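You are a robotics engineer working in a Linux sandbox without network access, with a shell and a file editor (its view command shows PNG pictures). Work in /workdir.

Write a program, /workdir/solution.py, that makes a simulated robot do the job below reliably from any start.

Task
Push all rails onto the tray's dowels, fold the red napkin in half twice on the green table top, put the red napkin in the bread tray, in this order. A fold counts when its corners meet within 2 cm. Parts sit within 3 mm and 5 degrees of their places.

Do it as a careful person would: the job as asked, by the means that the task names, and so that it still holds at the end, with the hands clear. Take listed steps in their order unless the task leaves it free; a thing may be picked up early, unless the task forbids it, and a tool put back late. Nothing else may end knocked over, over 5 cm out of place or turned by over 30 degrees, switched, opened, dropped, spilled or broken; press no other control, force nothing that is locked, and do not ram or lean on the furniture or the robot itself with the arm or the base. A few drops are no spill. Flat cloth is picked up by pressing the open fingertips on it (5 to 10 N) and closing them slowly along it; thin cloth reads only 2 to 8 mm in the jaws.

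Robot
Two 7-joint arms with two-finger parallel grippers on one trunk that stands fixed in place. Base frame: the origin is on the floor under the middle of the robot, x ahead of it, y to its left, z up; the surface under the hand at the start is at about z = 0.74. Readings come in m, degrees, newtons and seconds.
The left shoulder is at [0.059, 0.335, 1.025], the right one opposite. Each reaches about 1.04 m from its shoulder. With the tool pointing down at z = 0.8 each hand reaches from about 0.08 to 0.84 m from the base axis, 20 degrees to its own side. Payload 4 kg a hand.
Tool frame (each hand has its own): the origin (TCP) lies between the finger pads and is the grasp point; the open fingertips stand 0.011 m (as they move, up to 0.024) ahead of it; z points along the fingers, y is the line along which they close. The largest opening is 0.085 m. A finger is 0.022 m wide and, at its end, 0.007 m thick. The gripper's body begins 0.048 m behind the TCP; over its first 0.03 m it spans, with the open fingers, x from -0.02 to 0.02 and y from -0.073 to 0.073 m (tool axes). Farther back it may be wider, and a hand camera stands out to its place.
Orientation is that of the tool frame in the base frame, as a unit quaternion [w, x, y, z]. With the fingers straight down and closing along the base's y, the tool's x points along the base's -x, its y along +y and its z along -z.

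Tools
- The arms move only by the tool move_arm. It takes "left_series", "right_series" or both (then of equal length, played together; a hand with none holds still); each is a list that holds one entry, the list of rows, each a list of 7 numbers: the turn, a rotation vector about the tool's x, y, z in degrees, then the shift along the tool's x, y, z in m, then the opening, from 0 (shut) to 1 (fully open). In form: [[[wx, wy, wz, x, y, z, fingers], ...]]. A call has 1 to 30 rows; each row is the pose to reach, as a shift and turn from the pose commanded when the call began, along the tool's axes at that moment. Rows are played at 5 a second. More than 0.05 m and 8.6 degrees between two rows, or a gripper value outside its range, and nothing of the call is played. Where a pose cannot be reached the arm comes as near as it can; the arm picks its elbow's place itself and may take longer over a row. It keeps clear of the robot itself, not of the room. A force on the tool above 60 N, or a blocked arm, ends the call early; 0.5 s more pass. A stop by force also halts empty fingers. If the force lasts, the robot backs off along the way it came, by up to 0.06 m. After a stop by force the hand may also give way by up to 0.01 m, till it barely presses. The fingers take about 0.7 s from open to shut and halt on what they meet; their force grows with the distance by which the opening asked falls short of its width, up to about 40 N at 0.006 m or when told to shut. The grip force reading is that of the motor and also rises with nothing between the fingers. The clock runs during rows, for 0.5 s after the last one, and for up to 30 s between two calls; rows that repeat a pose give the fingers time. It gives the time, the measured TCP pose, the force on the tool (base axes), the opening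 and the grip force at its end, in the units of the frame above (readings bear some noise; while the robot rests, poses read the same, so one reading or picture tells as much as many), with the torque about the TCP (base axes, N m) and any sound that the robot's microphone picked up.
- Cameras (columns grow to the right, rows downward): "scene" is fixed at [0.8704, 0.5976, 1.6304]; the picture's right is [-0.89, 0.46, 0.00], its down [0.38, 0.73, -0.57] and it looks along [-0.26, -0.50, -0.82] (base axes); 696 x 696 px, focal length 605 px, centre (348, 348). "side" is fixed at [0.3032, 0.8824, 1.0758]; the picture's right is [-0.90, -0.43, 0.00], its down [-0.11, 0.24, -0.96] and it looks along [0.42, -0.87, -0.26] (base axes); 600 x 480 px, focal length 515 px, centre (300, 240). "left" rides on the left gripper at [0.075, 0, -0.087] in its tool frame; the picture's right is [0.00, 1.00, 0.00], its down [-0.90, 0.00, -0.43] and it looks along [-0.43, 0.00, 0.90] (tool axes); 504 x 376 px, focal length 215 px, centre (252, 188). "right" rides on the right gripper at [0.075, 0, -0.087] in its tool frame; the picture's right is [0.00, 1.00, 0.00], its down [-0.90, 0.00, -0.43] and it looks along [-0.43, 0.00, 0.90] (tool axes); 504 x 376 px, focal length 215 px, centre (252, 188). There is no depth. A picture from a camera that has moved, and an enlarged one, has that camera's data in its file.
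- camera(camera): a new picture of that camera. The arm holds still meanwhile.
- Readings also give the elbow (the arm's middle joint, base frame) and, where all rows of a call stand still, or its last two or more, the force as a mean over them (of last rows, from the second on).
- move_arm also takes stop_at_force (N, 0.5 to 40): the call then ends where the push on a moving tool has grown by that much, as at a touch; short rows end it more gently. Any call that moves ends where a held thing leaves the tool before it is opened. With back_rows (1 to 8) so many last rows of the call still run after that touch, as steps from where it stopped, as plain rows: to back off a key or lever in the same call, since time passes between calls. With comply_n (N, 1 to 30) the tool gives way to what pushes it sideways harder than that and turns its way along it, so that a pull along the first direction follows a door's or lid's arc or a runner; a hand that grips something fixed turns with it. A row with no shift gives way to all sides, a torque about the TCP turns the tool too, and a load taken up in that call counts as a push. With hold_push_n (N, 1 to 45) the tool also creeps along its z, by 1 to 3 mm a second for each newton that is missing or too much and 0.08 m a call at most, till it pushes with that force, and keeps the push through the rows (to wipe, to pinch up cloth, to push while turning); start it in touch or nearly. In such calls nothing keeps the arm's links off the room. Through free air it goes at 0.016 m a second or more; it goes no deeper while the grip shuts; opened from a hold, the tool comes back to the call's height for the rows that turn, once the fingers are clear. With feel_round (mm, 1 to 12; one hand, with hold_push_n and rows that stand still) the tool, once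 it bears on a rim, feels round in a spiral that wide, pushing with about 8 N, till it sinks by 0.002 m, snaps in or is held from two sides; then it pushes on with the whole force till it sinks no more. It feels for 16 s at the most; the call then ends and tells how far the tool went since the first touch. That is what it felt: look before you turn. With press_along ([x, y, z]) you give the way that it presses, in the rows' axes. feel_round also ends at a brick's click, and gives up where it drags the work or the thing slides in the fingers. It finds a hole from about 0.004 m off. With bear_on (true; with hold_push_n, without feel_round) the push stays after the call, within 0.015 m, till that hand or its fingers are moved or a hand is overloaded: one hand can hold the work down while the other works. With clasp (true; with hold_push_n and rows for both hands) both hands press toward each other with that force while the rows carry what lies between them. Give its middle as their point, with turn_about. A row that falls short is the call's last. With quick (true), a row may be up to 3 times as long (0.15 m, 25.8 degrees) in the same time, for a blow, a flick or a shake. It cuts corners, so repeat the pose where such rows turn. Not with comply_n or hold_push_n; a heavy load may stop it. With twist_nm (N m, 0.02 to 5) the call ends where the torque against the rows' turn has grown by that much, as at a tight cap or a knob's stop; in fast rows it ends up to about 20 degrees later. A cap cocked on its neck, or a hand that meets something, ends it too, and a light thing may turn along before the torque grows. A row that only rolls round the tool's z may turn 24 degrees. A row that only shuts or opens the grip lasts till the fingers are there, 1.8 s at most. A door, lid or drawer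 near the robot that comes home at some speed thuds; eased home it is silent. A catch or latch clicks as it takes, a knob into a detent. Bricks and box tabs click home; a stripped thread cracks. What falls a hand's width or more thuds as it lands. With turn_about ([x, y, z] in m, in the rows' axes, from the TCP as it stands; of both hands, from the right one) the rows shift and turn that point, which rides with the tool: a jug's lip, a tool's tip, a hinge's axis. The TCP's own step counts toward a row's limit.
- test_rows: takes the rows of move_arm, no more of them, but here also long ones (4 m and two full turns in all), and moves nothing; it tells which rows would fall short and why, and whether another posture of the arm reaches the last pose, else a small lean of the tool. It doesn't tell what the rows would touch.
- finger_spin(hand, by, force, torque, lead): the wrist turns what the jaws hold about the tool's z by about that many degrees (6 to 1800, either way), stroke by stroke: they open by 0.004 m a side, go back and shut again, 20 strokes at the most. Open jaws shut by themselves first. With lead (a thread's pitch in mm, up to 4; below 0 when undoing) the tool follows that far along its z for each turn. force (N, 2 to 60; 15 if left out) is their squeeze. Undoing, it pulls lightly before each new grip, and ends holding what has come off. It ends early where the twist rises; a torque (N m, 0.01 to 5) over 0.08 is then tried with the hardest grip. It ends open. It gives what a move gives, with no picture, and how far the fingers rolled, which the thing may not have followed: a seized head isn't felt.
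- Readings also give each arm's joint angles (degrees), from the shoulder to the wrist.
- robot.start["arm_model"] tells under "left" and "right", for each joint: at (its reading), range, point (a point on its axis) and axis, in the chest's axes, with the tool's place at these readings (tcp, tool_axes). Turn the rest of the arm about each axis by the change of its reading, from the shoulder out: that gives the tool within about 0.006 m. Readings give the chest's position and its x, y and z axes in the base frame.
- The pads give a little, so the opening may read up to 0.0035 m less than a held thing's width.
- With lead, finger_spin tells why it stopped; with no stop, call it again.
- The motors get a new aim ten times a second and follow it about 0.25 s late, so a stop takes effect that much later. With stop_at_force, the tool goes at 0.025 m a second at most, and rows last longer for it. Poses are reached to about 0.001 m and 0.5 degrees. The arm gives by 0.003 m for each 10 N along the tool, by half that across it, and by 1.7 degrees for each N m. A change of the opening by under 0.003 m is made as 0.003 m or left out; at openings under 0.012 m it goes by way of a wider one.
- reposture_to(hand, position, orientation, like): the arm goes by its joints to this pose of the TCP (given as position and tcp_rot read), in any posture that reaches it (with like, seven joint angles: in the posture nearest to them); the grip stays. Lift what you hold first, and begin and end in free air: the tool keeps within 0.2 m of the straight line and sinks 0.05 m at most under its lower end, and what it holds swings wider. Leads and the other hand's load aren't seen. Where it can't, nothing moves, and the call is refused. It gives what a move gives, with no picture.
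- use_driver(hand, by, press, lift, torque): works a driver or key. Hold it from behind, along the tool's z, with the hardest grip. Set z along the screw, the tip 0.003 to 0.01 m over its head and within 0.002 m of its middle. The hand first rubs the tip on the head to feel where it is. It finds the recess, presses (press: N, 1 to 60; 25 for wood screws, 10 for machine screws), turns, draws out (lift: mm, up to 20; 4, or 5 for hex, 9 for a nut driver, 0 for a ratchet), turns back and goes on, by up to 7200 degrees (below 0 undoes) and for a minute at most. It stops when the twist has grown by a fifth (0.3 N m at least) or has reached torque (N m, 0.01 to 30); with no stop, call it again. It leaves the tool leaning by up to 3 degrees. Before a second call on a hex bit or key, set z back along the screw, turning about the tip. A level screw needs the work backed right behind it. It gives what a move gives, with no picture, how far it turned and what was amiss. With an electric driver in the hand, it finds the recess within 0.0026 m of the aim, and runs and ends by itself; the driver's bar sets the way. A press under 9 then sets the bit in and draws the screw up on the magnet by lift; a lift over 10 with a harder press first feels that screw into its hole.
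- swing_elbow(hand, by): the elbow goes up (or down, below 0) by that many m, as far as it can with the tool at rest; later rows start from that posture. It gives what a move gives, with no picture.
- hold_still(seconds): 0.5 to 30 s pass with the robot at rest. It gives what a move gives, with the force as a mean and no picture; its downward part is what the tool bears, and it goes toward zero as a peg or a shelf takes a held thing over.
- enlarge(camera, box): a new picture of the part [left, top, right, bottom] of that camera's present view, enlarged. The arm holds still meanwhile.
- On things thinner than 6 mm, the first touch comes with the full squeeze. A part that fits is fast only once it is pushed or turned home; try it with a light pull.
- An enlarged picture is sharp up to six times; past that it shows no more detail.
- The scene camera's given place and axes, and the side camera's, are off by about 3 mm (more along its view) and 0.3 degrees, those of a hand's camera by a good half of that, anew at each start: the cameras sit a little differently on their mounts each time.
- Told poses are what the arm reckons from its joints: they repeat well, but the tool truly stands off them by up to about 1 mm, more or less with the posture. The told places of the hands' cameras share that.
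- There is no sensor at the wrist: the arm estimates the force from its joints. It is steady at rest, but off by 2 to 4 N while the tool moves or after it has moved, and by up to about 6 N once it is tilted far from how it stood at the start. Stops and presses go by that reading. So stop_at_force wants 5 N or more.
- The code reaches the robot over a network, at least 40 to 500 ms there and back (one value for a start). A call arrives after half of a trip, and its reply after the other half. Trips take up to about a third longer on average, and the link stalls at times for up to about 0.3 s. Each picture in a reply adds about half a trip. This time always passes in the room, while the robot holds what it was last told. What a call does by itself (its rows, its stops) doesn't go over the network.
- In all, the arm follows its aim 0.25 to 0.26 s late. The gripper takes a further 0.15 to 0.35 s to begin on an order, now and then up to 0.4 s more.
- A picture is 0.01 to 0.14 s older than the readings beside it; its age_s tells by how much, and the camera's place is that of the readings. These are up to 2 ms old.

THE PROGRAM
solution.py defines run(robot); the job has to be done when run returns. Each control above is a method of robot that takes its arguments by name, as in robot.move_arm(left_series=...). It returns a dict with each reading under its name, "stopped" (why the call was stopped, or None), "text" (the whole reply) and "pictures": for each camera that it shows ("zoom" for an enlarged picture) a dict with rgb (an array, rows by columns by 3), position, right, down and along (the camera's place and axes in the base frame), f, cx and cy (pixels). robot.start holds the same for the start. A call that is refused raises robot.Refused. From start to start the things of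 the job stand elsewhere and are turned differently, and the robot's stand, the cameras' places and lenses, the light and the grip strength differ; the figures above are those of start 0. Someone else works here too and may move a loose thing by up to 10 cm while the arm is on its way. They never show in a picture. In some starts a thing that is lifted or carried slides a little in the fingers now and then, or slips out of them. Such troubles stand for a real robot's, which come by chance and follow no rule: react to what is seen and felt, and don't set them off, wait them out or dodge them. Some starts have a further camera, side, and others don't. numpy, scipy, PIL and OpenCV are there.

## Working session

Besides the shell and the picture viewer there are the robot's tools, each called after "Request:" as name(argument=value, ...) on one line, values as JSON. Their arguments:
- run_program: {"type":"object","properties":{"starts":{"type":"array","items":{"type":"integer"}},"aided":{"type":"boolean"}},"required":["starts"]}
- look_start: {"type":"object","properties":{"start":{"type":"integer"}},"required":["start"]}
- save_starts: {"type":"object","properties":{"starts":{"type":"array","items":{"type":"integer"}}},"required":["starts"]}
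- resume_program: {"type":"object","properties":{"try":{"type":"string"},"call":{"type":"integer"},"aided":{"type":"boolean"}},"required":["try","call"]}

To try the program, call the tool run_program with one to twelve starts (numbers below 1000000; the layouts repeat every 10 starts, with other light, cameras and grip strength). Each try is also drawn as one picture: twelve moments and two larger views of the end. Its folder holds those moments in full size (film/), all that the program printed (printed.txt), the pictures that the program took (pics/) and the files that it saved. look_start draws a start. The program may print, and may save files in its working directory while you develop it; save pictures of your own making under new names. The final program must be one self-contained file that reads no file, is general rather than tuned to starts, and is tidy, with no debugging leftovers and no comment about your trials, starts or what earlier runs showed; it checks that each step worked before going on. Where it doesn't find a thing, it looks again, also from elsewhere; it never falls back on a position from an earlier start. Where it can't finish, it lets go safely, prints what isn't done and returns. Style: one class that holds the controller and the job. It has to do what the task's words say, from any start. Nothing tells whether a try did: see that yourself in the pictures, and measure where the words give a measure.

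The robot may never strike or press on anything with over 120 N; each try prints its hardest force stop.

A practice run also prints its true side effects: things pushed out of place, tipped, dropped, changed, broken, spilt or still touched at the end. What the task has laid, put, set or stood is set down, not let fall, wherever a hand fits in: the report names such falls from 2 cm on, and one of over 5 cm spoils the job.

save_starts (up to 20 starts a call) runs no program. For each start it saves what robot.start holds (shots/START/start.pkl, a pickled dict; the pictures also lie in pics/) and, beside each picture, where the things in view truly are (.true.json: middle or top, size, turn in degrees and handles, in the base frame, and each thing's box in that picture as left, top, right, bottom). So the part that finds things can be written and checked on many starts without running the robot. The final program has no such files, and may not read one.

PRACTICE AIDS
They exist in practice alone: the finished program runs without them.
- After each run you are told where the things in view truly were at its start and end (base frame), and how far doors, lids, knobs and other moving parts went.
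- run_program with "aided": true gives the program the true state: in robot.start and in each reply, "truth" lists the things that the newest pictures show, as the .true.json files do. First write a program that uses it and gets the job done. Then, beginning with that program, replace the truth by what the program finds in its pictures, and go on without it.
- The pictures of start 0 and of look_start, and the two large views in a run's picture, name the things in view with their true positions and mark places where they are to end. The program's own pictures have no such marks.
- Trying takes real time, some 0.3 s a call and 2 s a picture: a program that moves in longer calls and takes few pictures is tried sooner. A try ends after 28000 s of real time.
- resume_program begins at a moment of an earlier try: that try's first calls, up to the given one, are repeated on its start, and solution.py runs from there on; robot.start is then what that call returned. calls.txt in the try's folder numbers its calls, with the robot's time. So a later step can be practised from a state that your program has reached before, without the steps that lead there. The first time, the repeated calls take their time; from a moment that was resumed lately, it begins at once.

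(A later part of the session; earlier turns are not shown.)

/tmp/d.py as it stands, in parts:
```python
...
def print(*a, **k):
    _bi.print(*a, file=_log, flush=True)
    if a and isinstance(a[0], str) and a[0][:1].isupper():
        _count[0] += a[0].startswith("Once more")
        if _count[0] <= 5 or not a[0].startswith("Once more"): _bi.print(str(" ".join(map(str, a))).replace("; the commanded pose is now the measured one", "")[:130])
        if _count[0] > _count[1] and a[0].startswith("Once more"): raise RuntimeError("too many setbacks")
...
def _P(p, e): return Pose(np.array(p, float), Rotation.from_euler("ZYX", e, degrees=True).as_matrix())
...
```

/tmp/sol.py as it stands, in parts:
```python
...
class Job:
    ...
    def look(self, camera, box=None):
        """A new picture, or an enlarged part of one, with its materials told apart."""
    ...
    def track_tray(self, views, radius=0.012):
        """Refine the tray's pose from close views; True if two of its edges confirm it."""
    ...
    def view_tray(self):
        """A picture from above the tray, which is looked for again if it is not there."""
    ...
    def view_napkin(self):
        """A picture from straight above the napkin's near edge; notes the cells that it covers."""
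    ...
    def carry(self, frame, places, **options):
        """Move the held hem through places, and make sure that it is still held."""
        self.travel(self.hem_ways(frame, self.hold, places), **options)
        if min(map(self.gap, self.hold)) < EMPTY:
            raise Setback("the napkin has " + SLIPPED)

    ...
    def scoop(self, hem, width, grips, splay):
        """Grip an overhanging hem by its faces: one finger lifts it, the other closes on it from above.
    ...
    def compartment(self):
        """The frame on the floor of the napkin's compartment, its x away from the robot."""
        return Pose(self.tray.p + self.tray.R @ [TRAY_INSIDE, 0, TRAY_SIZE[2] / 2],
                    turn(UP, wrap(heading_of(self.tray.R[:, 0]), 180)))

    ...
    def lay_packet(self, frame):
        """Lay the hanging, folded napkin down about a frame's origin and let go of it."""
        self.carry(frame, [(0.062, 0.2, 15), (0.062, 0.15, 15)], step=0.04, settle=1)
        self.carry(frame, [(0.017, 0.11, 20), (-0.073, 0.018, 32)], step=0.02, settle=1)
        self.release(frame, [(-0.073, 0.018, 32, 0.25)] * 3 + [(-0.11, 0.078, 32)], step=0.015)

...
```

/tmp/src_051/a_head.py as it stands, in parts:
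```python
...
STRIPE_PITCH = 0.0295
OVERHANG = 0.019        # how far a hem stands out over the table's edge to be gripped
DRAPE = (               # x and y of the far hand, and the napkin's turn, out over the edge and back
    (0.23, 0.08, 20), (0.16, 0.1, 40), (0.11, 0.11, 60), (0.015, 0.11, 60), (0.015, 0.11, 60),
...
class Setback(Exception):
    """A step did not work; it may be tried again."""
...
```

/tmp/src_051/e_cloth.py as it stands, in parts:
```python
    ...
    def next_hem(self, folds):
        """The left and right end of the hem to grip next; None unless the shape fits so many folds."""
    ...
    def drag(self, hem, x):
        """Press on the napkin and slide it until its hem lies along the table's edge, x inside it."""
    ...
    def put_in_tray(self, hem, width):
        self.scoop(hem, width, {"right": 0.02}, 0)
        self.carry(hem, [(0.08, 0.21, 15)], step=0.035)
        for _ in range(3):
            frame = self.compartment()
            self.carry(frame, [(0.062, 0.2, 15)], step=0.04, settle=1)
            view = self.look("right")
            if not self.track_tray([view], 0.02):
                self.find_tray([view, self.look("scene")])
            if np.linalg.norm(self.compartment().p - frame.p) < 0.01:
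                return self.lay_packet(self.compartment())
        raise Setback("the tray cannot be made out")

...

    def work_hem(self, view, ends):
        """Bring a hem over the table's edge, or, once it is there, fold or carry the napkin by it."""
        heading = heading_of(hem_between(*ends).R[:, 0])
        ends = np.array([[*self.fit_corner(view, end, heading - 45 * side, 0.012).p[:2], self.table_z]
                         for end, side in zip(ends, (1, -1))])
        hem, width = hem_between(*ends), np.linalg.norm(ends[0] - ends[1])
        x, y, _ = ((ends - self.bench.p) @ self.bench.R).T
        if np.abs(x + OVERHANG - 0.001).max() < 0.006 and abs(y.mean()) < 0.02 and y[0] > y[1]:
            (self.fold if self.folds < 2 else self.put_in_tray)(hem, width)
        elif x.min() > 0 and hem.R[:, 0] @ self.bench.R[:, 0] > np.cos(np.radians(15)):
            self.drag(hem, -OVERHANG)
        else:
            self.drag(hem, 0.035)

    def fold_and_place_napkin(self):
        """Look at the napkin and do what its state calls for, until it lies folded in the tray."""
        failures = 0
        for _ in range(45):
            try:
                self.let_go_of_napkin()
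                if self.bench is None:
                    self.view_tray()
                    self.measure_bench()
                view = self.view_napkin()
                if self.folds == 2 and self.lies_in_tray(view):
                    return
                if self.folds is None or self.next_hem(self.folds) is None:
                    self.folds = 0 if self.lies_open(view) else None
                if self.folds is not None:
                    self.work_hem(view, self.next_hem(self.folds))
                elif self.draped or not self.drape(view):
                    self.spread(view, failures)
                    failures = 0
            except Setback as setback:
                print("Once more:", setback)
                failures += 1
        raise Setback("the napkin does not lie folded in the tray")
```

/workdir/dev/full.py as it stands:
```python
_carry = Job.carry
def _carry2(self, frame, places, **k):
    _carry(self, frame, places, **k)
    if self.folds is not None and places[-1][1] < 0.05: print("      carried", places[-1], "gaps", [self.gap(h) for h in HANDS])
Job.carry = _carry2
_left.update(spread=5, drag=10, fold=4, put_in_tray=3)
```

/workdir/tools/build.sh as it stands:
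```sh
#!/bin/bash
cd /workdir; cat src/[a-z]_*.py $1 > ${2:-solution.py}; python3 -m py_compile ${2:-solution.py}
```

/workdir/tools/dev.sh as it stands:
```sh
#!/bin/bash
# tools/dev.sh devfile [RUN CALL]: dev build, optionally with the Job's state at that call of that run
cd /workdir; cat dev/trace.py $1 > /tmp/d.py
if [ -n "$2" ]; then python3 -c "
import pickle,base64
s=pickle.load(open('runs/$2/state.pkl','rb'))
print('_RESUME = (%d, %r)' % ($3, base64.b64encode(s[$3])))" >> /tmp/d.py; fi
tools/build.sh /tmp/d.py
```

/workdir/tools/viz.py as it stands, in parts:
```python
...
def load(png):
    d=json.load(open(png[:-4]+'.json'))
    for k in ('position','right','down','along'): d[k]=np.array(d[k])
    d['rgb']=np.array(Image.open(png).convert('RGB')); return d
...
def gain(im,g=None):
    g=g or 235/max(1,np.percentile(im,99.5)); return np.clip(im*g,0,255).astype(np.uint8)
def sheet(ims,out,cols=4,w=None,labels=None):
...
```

View /tmp/m.png

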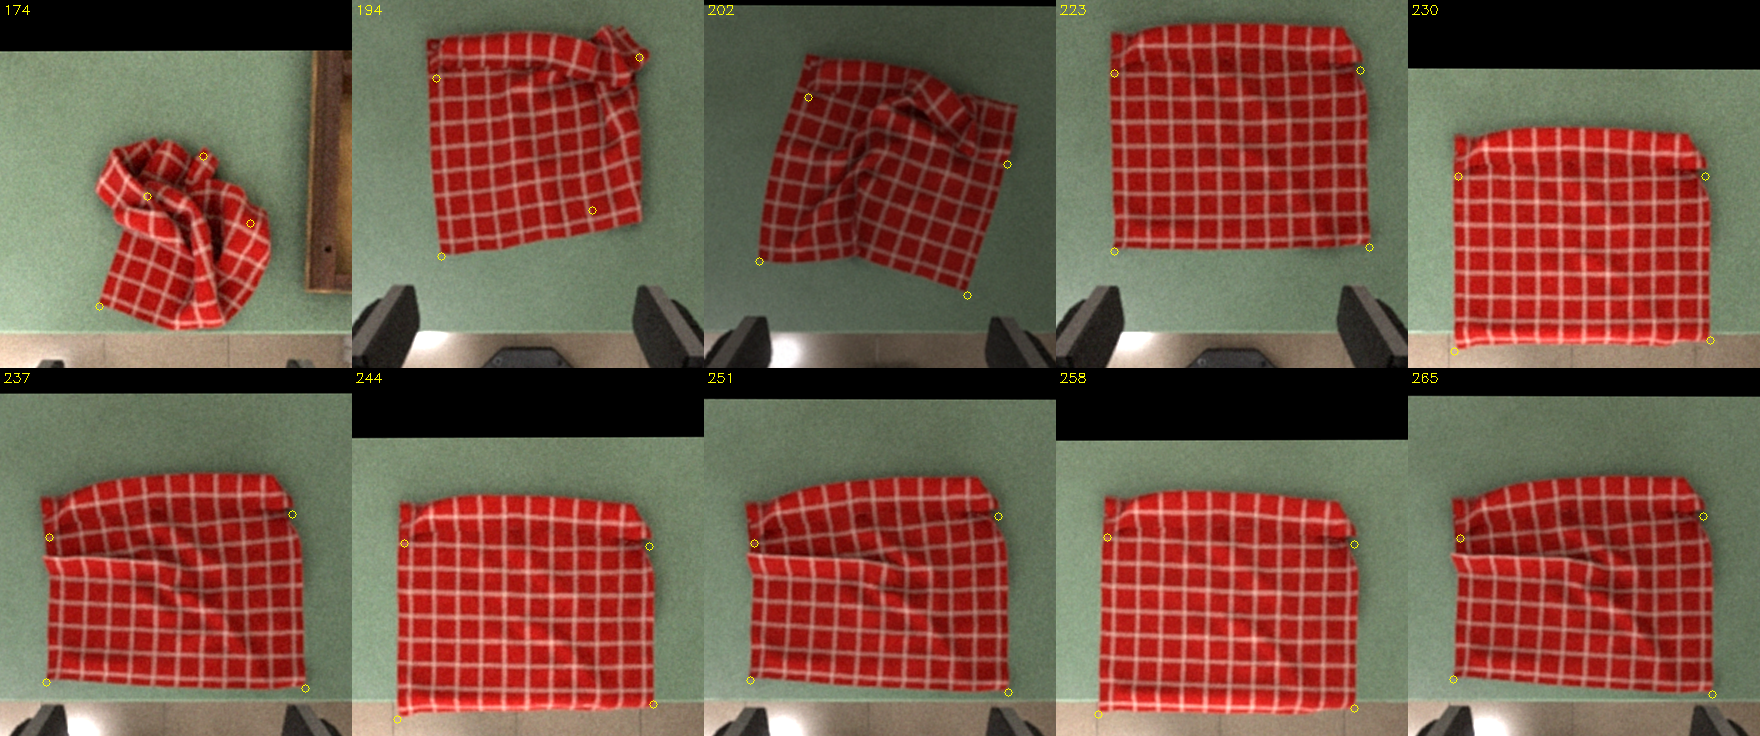

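```bash
cd /workdir && cat > tools/hems.py <<'EOF'
import re,glob,ast,sys,numpy as np
for run in sorted(sum((glob.glob(f'/workdir/runs/{a}*') for a in sys.argv[1:]),[])):
    L=open(run+'/log.txt').read().split('\n'); t=None; pend=None; folds=None
    print(run.split('/')[-1], [l.strip() for l in L if 'bench P' in l], [re.sub(r' +',' ',l)[:50] for l in L if 'mount right' in l], re.findall(r'table_z (\S+)','\n'.join(L))[-1:])
    for i,l in enumerate(L):
        m=re.search(r'sides .* folds (\w+)',l)
        if m:
            t=re.search(r'napkin (\[\[.*\]\])',L[i+1]); t=np.array(ast.literal_eval(t[1])) if t else None
            if pend and t is not None:
                print(pend,'->',[(int(a),int(c)) for a,b,c in sorted(t[t[:,0]<510].tolist(),key=lambda p:-p[1])],end=' '); 
                n=next((x for x in L[i:i+6] if x.startswith('> ')),''); print(n[:40]); pend=None
        m=re.match(r'> drag \(P\(\[(.*?)\]\|\[(.*?)\]\), -0',l)
        if m and t is not None:
            p=np.array(m[1].split(),float); near=t[t[:,0]<t[:,0].min()+30]
            pend='   hem %.1f yaw %5.1f true %s'%(p[0]*1000,float(m[2].split()[0]),[int(a) for a,b,c in sorted(near.tolist(),key=lambda p:-p[1])])
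EOF
python3 tools/hems.py 051 052 043_start28
```

```text
043_start28 ['bench P([0.4991 0.     0.74  ]|[-0.4  0.   0. ])'] [" mount right [ 73.4373 -1.1254 -85.2771] {'right'}"] ['0.7400']
   hem 608.0 yaw  -0.8 true [611, 605] -> [(483, 737), (483, 727)] > fold (P([ 0.4815 -0.0005  0.74  ]|[0.2
   hem 533.9 yaw   3.7 true [529, 530] -> [(480, 734), (480, 739)] > fold (P([ 0.482  -0.0028  0.74  ]|[1.3
   hem 550.6 yaw  -3.3 true [558, 557, 559, 557] -> [(484, 738), (483, 740), (486, 737), (483, 741)] > put_in_tray (P([0.479 0.002 0.74 ]|[-1
051_start43 ['bench P([0.4992 0.     0.74  ]|[-0.1  0.   0. ])'] [" mount right [ 75.2697 -0.0071 -87.062 ] {'left', "] ['0.7400']
   hem 616.3 yaw   3.3 true [608, 624] -> [(483, 735), (483, 729)] > fold (P([ 0.482  -0.0005  0.74  ]|[0. 
   hem 535.8 yaw   4.7 true [528, 530] -> [(477, 730), (479, 733)] > fold (P([ 0.4799 -0.0013  0.74  ]|[0.6
   hem 566.8 yaw  -3.5 true [582, 573, 576, 572] -> [(492, 740), (483, 743), (486, 742), (482, 744)] > put_in_tray (P([0.4791 0.0011 0.74  ]|
051_start49 ['bench P([0.4993 0.     0.74  ]|[-0.4  0.   0. ])'] [" mount right [ 72.6468 0.0867 -87.1668] {'left', '"] ['0.7400']
   hem 610.0 yaw   1.8 true [605, 614] -> [(485, 732), (481, 731)] > fold (P([0.481  0.0005 0.74  ]|[-0.4  
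   hem 534.7 yaw   5.5 true [525, 528] -> [(480, 728), (481, 734)] > fold (P([ 0.4834 -0.0024  0.74  ]|[0.9
   hem 561.3 yaw  -3.9 true [572, 571, 567, 566] -> [(488, 738), (487, 739), (483, 740), (482, 738)] > put_in_tray (P([0.4809 0.0018 0.74  ]|
052_start40 ['bench P([0.4974 0.     0.74  ]|[-0.3  0.   0. ])'] [" mount right [ 75.828 0.1059 -83.7671] {'left', 'r"] ['0.7400']
   hem 605.5 yaw   1.6 true [603, 608] -> [(483, 734), (483, 726)] > fold (P([0.4815 0.0005 0.74  ]|[-0.2  
   hem 533.7 yaw   4.7 true [528, 528] -> [(479, 729), (478, 731)] > fold (P([ 0.4779 -0.0016  0.74  ]|[1.8
   hem 562.2 yaw  -3.7 true [578, 575, 570, 573] -> [(488, 740), (485, 743), (480, 743), (484, 740)] > put_in_tray (P([0.478 0.001 0.74 ]|[-0
052_start41 ['bench P([0.499 0.    0.74 ]|[0. 0. 0.])'] [" mount right [ 77.0654 -1.6 -88.3585] {'left', 'ri"] ['0.7400']
   hem 631.0 yaw   8.3 true [609] -> [(482, 730), (483, 730)] > fold (P([ 0.482 -0.002  0.74 ]|[0.7 0.
   hem 533.9 yaw   3.4 true [530, 531] -> [(481, 732), (481, 737)] > fold (P([ 0.4819 -0.0018  0.74  ]|[2. 
   hem 554.5 yaw  -2.4 true [564, 564, 559, 560] -> [(488, 739), (488, 740), (483, 739), (485, 741)] > put_in_tray (P([0.4802 0.0022 0.74  ]|
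052_start42 ['bench P([0.4995 0.     0.74  ]|[-0.2  0.   0. ])'] [" mount right [ 73.6269 -0.3067 -85.5695] {'right'}"] ['0.7400']
   hem 596.4 yaw   7.8 true [575] -> [(482, 735), (482, 731)] > fold (P([ 0.4825 -0.001   0.74  ]|[0.2
   hem 536.2 yaw   3.7 true [531, 529] -> [(482, 737), (481, 734)] > fold (P([ 0.482  -0.0001  0.74  ]|[0.4
   hem 558.8 yaw  -2.6 true [566, 566, 561, 561] -> [(486, 737), (485, 741), (481, 742), (480, 741)] > put_in_tray (P([0.4795 0.001  0.74  ]|
052_start44 ['bench P([0.5  0.   0.74]|[-0.1  0.   0. ])'] [" mount right [ 73.2273 0.4101 -87.315 ] {'left', '"] ['0.7400']
   hem 612.0 yaw   0.7 true [606, 611] -> [(481, 730), (495, 720)] > drag (P([0.4875 0.     0.74  ]|[1.3 0.
   hem 525.9 yaw  -1.3 true [527, 519] -> [(481, 731), (499, 716)] > drag (P([0.489  0.0025 0.74  ]|[1.8 0.
   hem 521.1 yaw  -1.2 true [529, 514] -> [(487, 736), (495, 717)] > drag (P([0.4909 0.0053 0.74  ]|[0.3 0.
   hem 523.0 yaw  -2.9 true [530, 512] -> [(483, 735), (492, 721)] > drag (P([0.489 0.003 0.74 ]|[1.1 0.  0
   hem 520.8 yaw  -1.5 true [528, 515] -> [(485, 736), (491, 723)] > drag (P([0.4902 0.0033 0.74  ]|[0.8 0.
052_start45 ['bench P([0.5  0.   0.74]|[0. 0. 0.])'] [" mount right [ 74.3413 0. -89.5342] {'right'}"] ['0.7400']
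   hem 627.1 yaw   4.1 true [617, 635] -> [(482, 734), (483, 728)] > fold (P([ 0.4829 -0.0006  0.74  ]|[0.6
   hem 537.5 yaw   6.8 true [530, 526] -> [(481, 735), (477, 734)] > fold (P([ 0.4813 -0.0018  0.74  ]|[2.4
   hem 569.8 yaw  -7.6 true [586, 581, 586, 580] -> [(487, 737), (487, 741), (482, 743), (480, 742)] > put_in_tray (P([0.4807 0.0014 0.74  ]|
052_start46 ['bench P([0.4993 0.     0.74  ]|[-0.5  0.   0. ])'] [" mount right [ 74.794 0.3139 -88.1915] {'left', 'r"] ['0.7400']
   hem 620.0 yaw   3.2 true [610, 627] -> [(482, 734), (483, 726)] > fold (P([0.4825 0.0005 0.74  ]|[-0.2  
   hem 535.7 yaw   2.8 true [531, 528] -> [(480, 736), (478, 735)] > fold (P([ 0.4813 -0.0006  0.74  ]|[0.7
   hem 566.1 yaw  -7.3 true [580, 575, 575, 575] -> [(486, 737), (480, 742), (480, 741), (481, 739)] > put_in_tray (P([0.4783 0.0011 0.74  ]|
052_start47 ['bench P([0.5001 0.     0.74  ]|[-0.1  0.   0. ])'] [" mount right [ 74.3527 1.3043 -89.0146] {'right'}"] ['0.7400']
   hem 611.2 yaw   4.5 true [599, 622] -> [(483, 731), (482, 732)] > fold (P([ 0.4825 -0.0005  0.74  ]|[-0.
   hem 535.3 yaw   4.8 true [530, 527] -> [(479, 734), (478, 732)] > fold (P([ 0.4827 -0.0034  0.74  ]|[2.5
   hem 559.3 yaw  -3.9 true [570, 569, 565, 564] -> [(487, 737), (486, 740), (482, 741), (481, 740)] > put_in_tray (P([0.4811 0.0004 0.74  ]|
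052_start48 ['bench P([0.499 0.    0.74 ]|[-0.3  0.   0. ])'] [" mount right [ 73.5984 1.1793 -85.6651] {'left', '"] ['0.7400']
   hem 616.4 yaw   4.8 true [603, 627] -> [(482, 735), (483, 725)] > fold (P([ 0.4825 -0.0025  0.74  ]|[0.9
   hem 534.8 yaw   4.2 true [531, 529] -> [(481, 737), (479, 735)] > fold (P([ 0.4828 -0.0017  0.74  ]|[1.6
   hem 563.4 yaw  -8.9 true [584, 582, 575, 575] -> [(488, 738), (486, 740), (480, 741), (480, 740)] > put_in_tray (P([0.4793 0.0023 0.74  ]|
```

```bash
cd /workdir && cat > tools/ends.py <<'EOF'
"""tools/ends.py RUN...: the last large view of each run, cropped"""
import sys,glob; sys.path.insert(0,'/workdir/tools')
from PIL import Image, ImageDraw
import numpy as np
runs=sorted(sum((glob.glob(f'/workdir/runs/{a}*') for a in sys.argv[1:]),[]))
ims=[]
for r in runs:
    p=sorted(glob.glob(r+'/pics/*right*.png'))[-1]
    im=Image.open(p).convert('RGB').crop((152,10,352,240)).resize((360,414),Image.LANCZOS)
    a=np.asarray(im).astype(float); a=np.clip(a*min(3,110/a.mean()),0,255); im=Image.fromarray(a.astype('uint8'))
    ImageDraw.Draw(im).text((4,4),r.split('/')[-1],fill=(255,255,0)); ims.append(im)
W=min(5,len(ims)); S=Image.new('RGB',(360*W,414*((len(ims)+W-1)//W)))
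for i,im in enumerate(ims): S.paste(im,(360*(i%W),414*(i//W)))
S.save('/tmp/m.png')
EOF
python3 tools/ends.py 051 052
```

```text
(no output)
```

View /tmp/m.png

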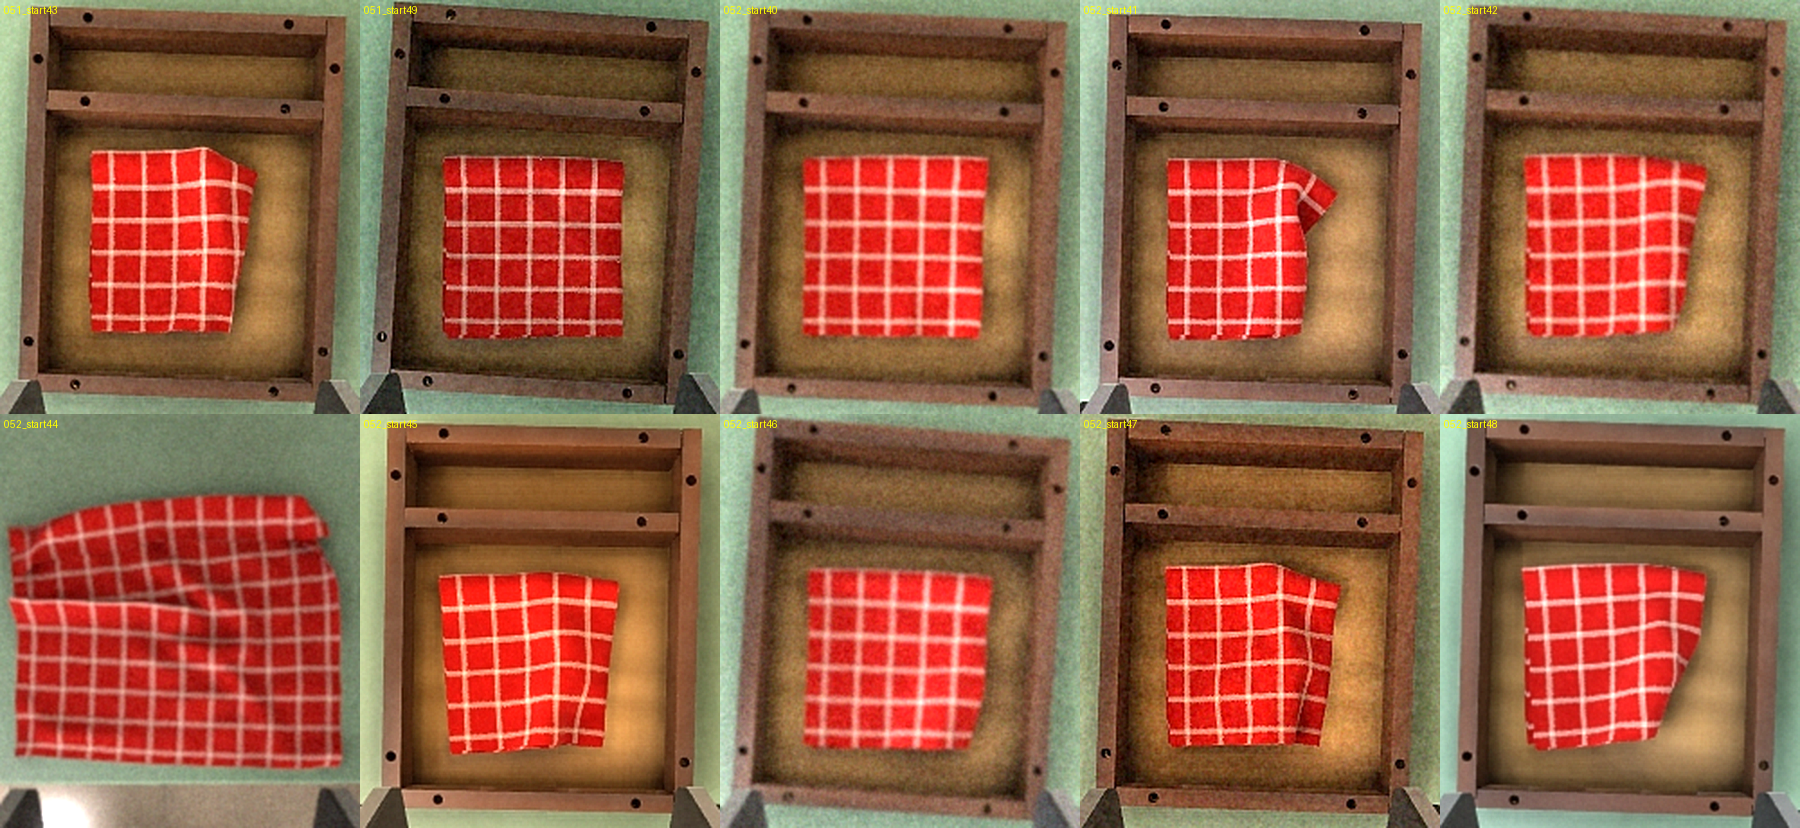

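```bash
cd /workdir && python3 - <<'EOF'
import re
p='src/a_head.py'; s=open(p).read()
s=s.replace("OVERHANG = 0.019        # how far a hem stands out over the table's edge to be gripped\n",
"OVERHANG = (0.016, 0.018, 0.02)     # after so many folds: how far a hem can stand out unsupported\n")
open(p,'w').write(s)
p='src/e_cloth.py'; s=open(p).read()
s=s.replace("def work_hem(self, view, ends):","def work_hem(self, view, ends, attempt):")
s=s.replace("""        if np.abs(x + OVERHANG - 0.001).max() < 0.006""","""        overhang = OVERHANG[self.folds] - 0.003 * (attempt % 2)
        if np.abs(x + overhang - 0.001).max() < 0.006""")
s=s.replace("self.drag(hem, -OVERHANG)","self.drag(hem, -overhang)")
s=s.replace("""            self.drag(hem, 0.035)
""","""            self.drag(hem, 0.035)
            if x.max() < 0:
                raise Setback("the hem did not stand out evenly")
""")
s=s.replace("self.work_hem(view, self.next_hem(self.folds))","self.work_hem(view, self.next_hem(self.folds), failures)")
open(p,'w').write(s)
EOF
grep -n "put_in_tray\|lay_packet" runs/052_start4[18]/log.txt | cut -c1-160; ls runs/052_start41/pics | tail -12; ls runs/052_start41/film; cat dev/cloth.py; cat tools/last.py
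```

```text
runs/052_start41/log.txt:357:> put_in_tray (P([0.4802 0.0022 0.74  ]|[-0.9  0.   0. ]), 0.1629)  [call 289 t=481]
runs/052_start41/log.txt:364:  > lay_packet (P([ 0.6791 -0.4171  0.752 ]|[-2.1  0.   0. ]))  [call 298 t=497]
runs/052_start48/log.txt:530:> put_in_tray (P([0.4793 0.0023 0.74  ]|[-0.7  0.   0. ]), 0.1656)  [call 390 t=665]
runs/052_start48/log.txt:537:  > lay_packet (P([ 0.6755 -0.4729  0.752 ]|[-2.1  0.   0. ]))  [call 399 t=684]
322_right.json
322_right.png
328_right.json
328_right.png
331_right.json
331_right.png
338_right.json
338_right.png
343_right.json
343_right.png
345_right.json
345_right.png
00_0s.png
01_20s.png
02_54s.png
03_78s.png
04_106s.png
05_131s.png
06_180s.png
07_227s.png
08_269s.png
09_328s.png
10_460s.png
11_511s.png
def _pic(job):
    if "side" in job.robot.start["pictures"] or _SIDE:
        try:
            c = job.robot._side = getattr(job.robot, "_side_view", None) or job.robot.camera(camera="side")["pictures"]["side"]
            job.robot._side_view = c
            u = project({k: np.asarray(v) if k != "rgb" else v for k, v in c.items()}, np.array([0.58, 0.0, 0.8]))
            h = c["f"] * 0.22 / np.linalg.norm(np.array(c["position"]) - [0.58, 0, 0.8])
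            job.robot.enlarge(camera="side", box=[int(max(0, u[0] - h)), int(max(0, u[1] - 0.75 * h)), int(min(599, u[0] + h)), int(min(479, u[1] + 0.75 * h))])
        except job.robot.Refused as e: print("no side", e)
_SIDE = True
_Spy._side_view = None
_carry = Job.carry
def _carry2(self, frame, places, **k):
    _carry(self, frame, places, **k); print("      carried", places[-1], "gaps", [self.gap(h) for h in HANDS], [self.now[h + "_ft_force"] for h in HANDS])
    if self.folds is not None and places[-1][1] < 0.05: _pic(self); _napkin(self, "    ")
Job.carry = _carry2
def _main(job):
    _count[1] = 4
    job.folds = _FOLDS if "_FOLDS" in globals() else job.folds
    job.fold_and_place_napkin()
import sys,re; sys.path.insert(0,'/workdir/tools')
from viz import *
d=glob.glob(f'/workdir/runs/{sys.argv[1]}*')[0]; pat=sys.argv[2]; n=int(sys.argv[3]); cols=int(sys.argv[4]); w=int(sys.argv[5])
fs=[f for f in sorted(glob.glob(d+'/pics/*.png')) if re.search(pat,f.split('/')[-1])][-n:]
def fit(im):
    h=int(im.shape[1]*0.75); a=max(0,(im.shape[0]-h)//2+(40 if im.shape[0]==im.shape[1] else 0)); return im[a:a+h]
sheet([gain(fit(load(f)['rgb'])) for f in fs],'/tmp/m.png',cols,w,[f.split('/')[-1][:-4] for f in fs])
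```

```bash
cd /workdir && python3 - <<'EOF'
import sys,glob; sys.path.insert(0,'/workdir/tools')
from viz import *
ims=[];lab=[]
for r in sorted(glob.glob('runs/05[12]*')):
    if r.endswith('44'): continue
    f=sorted(glob.glob(r+'/pics/*right*.png'))[-3]
    ims.append(gain(load(f)['rgb'])); lab.append(r[-7:]+' '+f.split('/')[-1][:3])
sheet(ims,'/tmp/m.png',3,504,lab)
EOF
```

```text
(no output)
```

View /tmp/m.png

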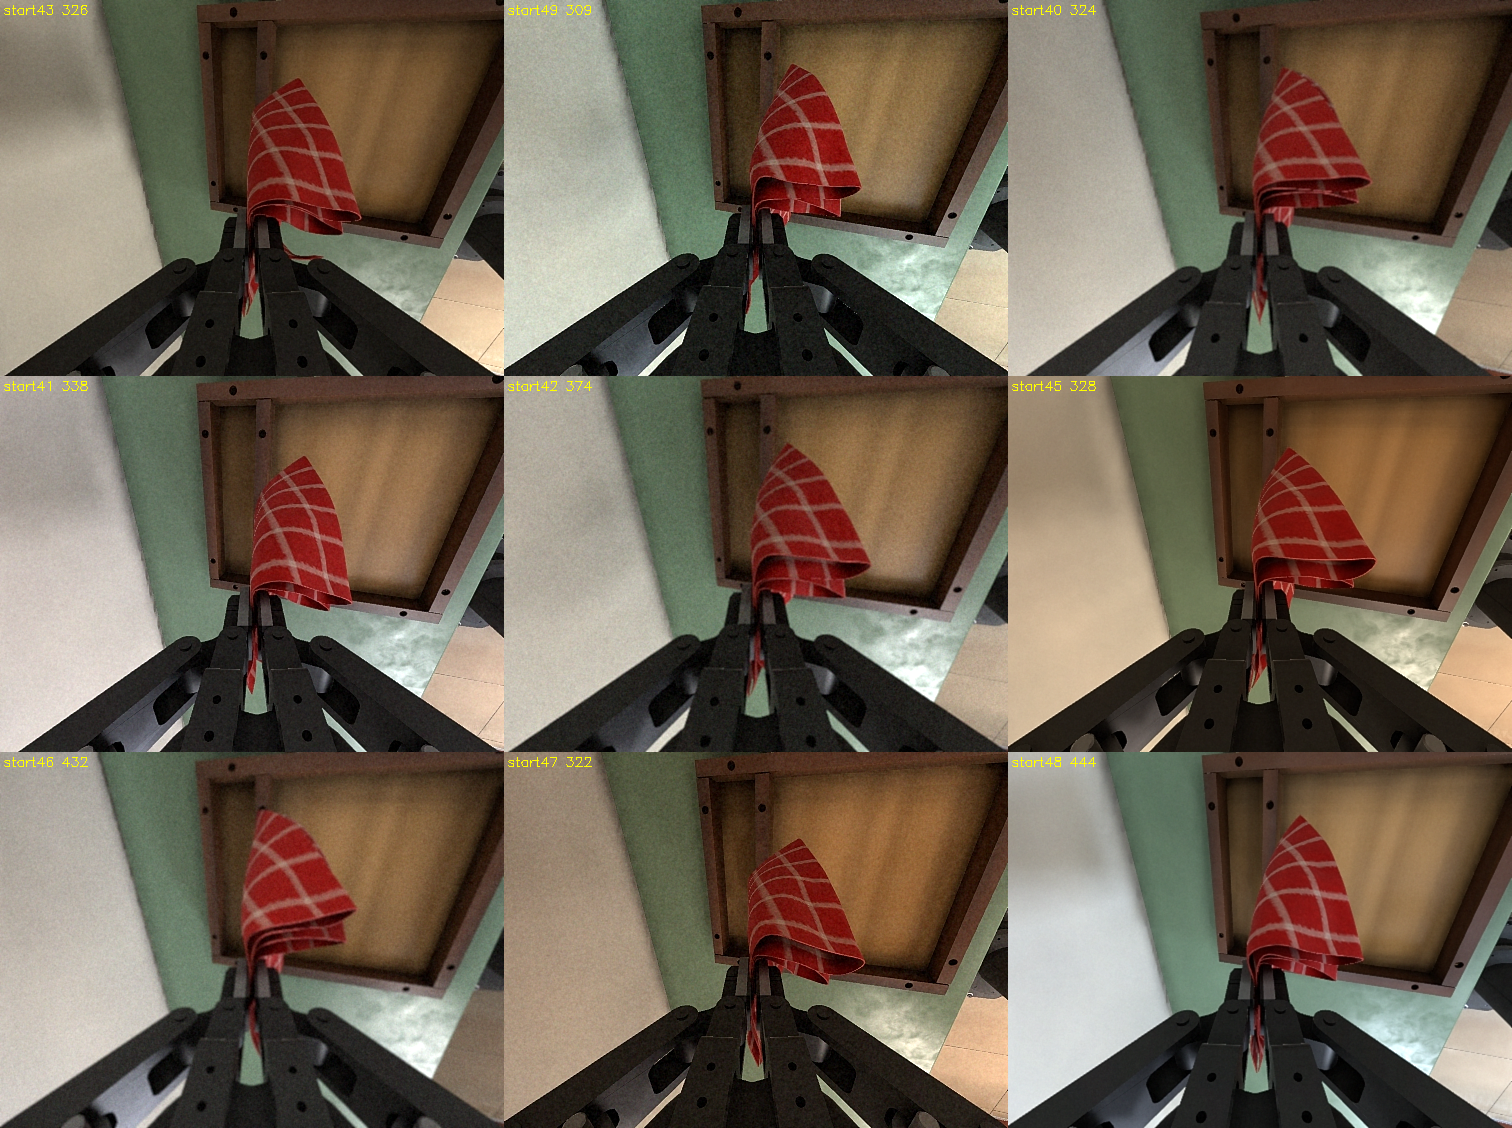

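```bash
cd /workdir && cat > dev/k0.py <<'EOF'
_Y = 0.003
def _put(self, hem, width):
    self.scoop(hem, width, {"right": _Y}, 0)
    self.carry(hem, [(0.08, 0.21, 15)], step=0.035)
    frame = self.compartment()
    self.carry(frame, [(0.062, 0.2, 15)], step=0.04, settle=1)
    view = self.look("right"); self.track_tray([view], 0.02)
    self.lay_packet(self.compartment())
def _main(job):
    _put(job, _P([0.4802, 0.0022, 0.74], [-0.9, 0, 0]), 0.1629)
    job.view_napkin(); job.view_tray()
EOF
tools/dev.sh dev/k0.py 052_start41 289
```

```text
(no output)
```

Request:
resume_program(try="052_start41", call=289, aided=true)

```text
start 41: the program ran to its end; ended at 510 s after 16 calls; force stops 0; side effects: none; picture: runs/053_start41/film.png
truly, at the start (base frame, m): short tray rail middle [0.658, 0.085, 0.755], turned -162.0 degrees; short tray rail middle [0.747, 0.191, 0.755], turned 179.0 degrees; short tray rail middle [0.71, 0.241, 0.755], turned 0.0 degrees; long tray rail middle [0.72, 0.303, 0.755], turned -8.0 degrees; long tray rail middle [0.691, 0.423, 0.755], turned -13.0 degrees; red napkin middle [0.696, -0.08, 0.758], its own corners [[0.727, -0.055, 0.741], [0.767, -0.117, 0.759], [0.688, -0.214, 0.741], [0.616, 0.012, 0.741]], 32% lying open; green table top top [0.77, -0.08, 0.74], turned -90.0 degrees; bread tray inside top [0.675, -0.415, 0.752], turned -90.0 degrees; bread tray middle [0.71, -0.415, 0.758], turned -90.0 degrees
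truly, at the end (base frame, m): short tray rail middle [0.869, -0.425, 0.767], turned 88.0 degrees; short tray rail middle [0.798, -0.423, 0.767], turned 88.0 degrees; short tray rail middle [0.557, -0.415, 0.767], turned -92.0 degrees; long tray rail middle [0.708, -0.546, 0.767], turned -2.0 degrees; long tray rail middle [0.717, -0.294, 0.767], turned -2.0 degrees; red napkin middle [0.681, -0.418, 0.755], its own corners [[0.611, -0.336, 0.753], [0.607, -0.337, 0.755], [0.606, -0.336, 0.754], [0.61, -0.335, 0.754]], 26% lying open; green table top top [0.77, -0.08, 0.74], turned -90.0 degrees; bread tray inside top [0.677, -0.419, 0.752], turned -92.0 degrees; bread tray middle [0.713, -0.42, 0.758], turned -92.0 degrees
END call 305 t 509.2
```

```bash
cd /workdir && sed -i 's/^_Y = .*/_Y = -0.006/' dev/k0.py && tools/dev.sh dev/k0.py 052_start41 289
```

```text
(no output)
```

Request:
resume_program(try="052_start41", call=289, aided=true)

```text
start 41: the program ran to its end; ended at 509 s after 16 calls; force stops 0; side effects: none; picture: runs/054_start41/film.png
truly, at the start (base frame, m): short tray rail middle [0.658, 0.085, 0.755], turned -162.0 degrees; short tray rail middle [0.747, 0.191, 0.755], turned 179.0 degrees; short tray rail middle [0.71, 0.241, 0.755], turned 0.0 degrees; long tray rail middle [0.72, 0.303, 0.755], turned -8.0 degrees; long tray rail middle [0.691, 0.423, 0.755], turned -13.0 degrees; red napkin middle [0.696, -0.08, 0.758], its own corners [[0.727, -0.055, 0.741], [0.767, -0.117, 0.759], [0.688, -0.214, 0.741], [0.616, 0.012, 0.741]], 32% lying open; green table top top [0.77, -0.08, 0.74], turned -90.0 degrees; bread tray inside top [0.675, -0.415, 0.752], turned -90.0 degrees; bread tray middle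 [0.71, -0.415, 0.758], turned -90.0 degrees
truly, at the end (base frame, m): short tray rail middle [0.869, -0.425, 0.767], turned 88.0 degrees; short tray rail middle [0.798, -0.423, 0.767], turned 88.0 degrees; short tray rail middle [0.557, -0.415, 0.767], turned -92.0 degrees; long tray rail middle [0.708, -0.546, 0.767], turned -2.0 degrees; long tray rail middle [0.717, -0.294, 0.767], turned -2.0 degrees; red napkin middle [0.68, -0.418, 0.755], its own corners [[0.61, -0.335, 0.753], [0.609, -0.336, 0.755], [0.608, -0.335, 0.754], [0.61, -0.334, 0.754]], 26% lying open; green table top top [0.77, -0.08, 0.74], turned -90.0 degrees; bread tray inside top [0.677, -0.419, 0.752], turned -92.0 degrees; bread tray middle [0.713, -0.42, 0.758], turned -92.0 degrees
END call 305 t 509.1
```

```bash
cd /workdir && sed -i 's/^_Y = .*/_Y = 0.011/' dev/k0.py && tools/dev.sh dev/k0.py 052_start41 289
```

```text
(no output)
```

Request:
resume_program(try="052_start41", call=289, aided=true)

```text
start 41: the program ran to its end; ended at 509 s after 16 calls; force stops 0; side effects: none; picture: runs/055_start41/film.png
truly, at the start (base frame, m): short tray rail middle [0.658, 0.085, 0.755], turned -162.0 degrees; short tray rail middle [0.747, 0.191, 0.755], turned 179.0 degrees; short tray rail middle [0.71, 0.241, 0.755], turned 0.0 degrees; long tray rail middle [0.72, 0.303, 0.755], turned -8.0 degrees; long tray rail middle [0.691, 0.423, 0.755], turned -13.0 degrees; red napkin middle [0.696, -0.08, 0.758], its own corners [[0.727, -0.055, 0.741], [0.767, -0.117, 0.759], [0.688, -0.214, 0.741], [0.616, 0.012, 0.741]], 32% lying open; green table top top [0.77, -0.08, 0.74], turned -90.0 degrees; bread tray inside top [0.675, -0.415, 0.752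], turned -90.0 degrees; bread tray middle [0.71, -0.415, 0.758], turned -90.0 degrees
truly, at the end (base frame, m): short tray rail middle [0.869, -0.425, 0.767], turned 88.0 degrees; short tray rail middle [0.798, -0.423, 0.767], turned 88.0 degrees; short tray rail middle [0.557, -0.415, 0.767], turned -92.0 degrees; long tray rail middle [0.708, -0.546, 0.767], turned -2.0 degrees; long tray rail middle [0.717, -0.294, 0.767], turned -2.0 degrees; red napkin middle [0.679, -0.414, 0.755], its own corners [[0.607, -0.335, 0.753], [0.603, -0.336, 0.755], [0.6, -0.335, 0.754], [0.606, -0.334, 0.754]], 26% lying open; green table top top [0.77, -0.08, 0.74], turned -90.0 degrees; bread tray inside top [0.677, -0.419, 0.752], turned -92.0 degrees; bread tray middle [0.713, -0.42, 0.758], turned -92.0 degrees
END call 305 t 509.1
```

```bash
cd /workdir && python3 tools/ends.py 053 054 055
```

```text
(no output)
```

View /tmp/m.png

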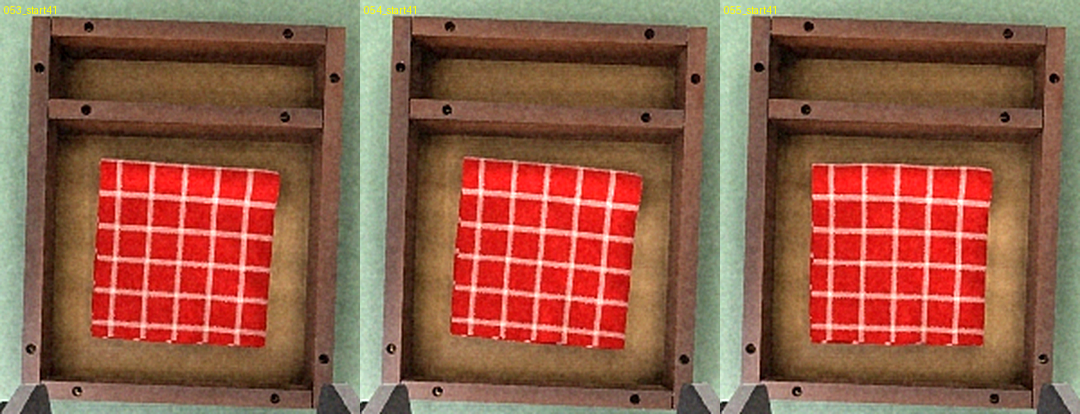

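```bash
cd /workdir && sed -i 's/self.scoop(hem, width, {"right": 0.02}, 0)/self.scoop(hem, width, {"right": 0.0}, 0)/' src/e_cloth.py && sed -i 's/spread=5, drag=10, fold=4/spread=7, drag=14, fold=6/' dev/full.py && tools/dev.sh dev/full.py
```

```text
(no output)
```

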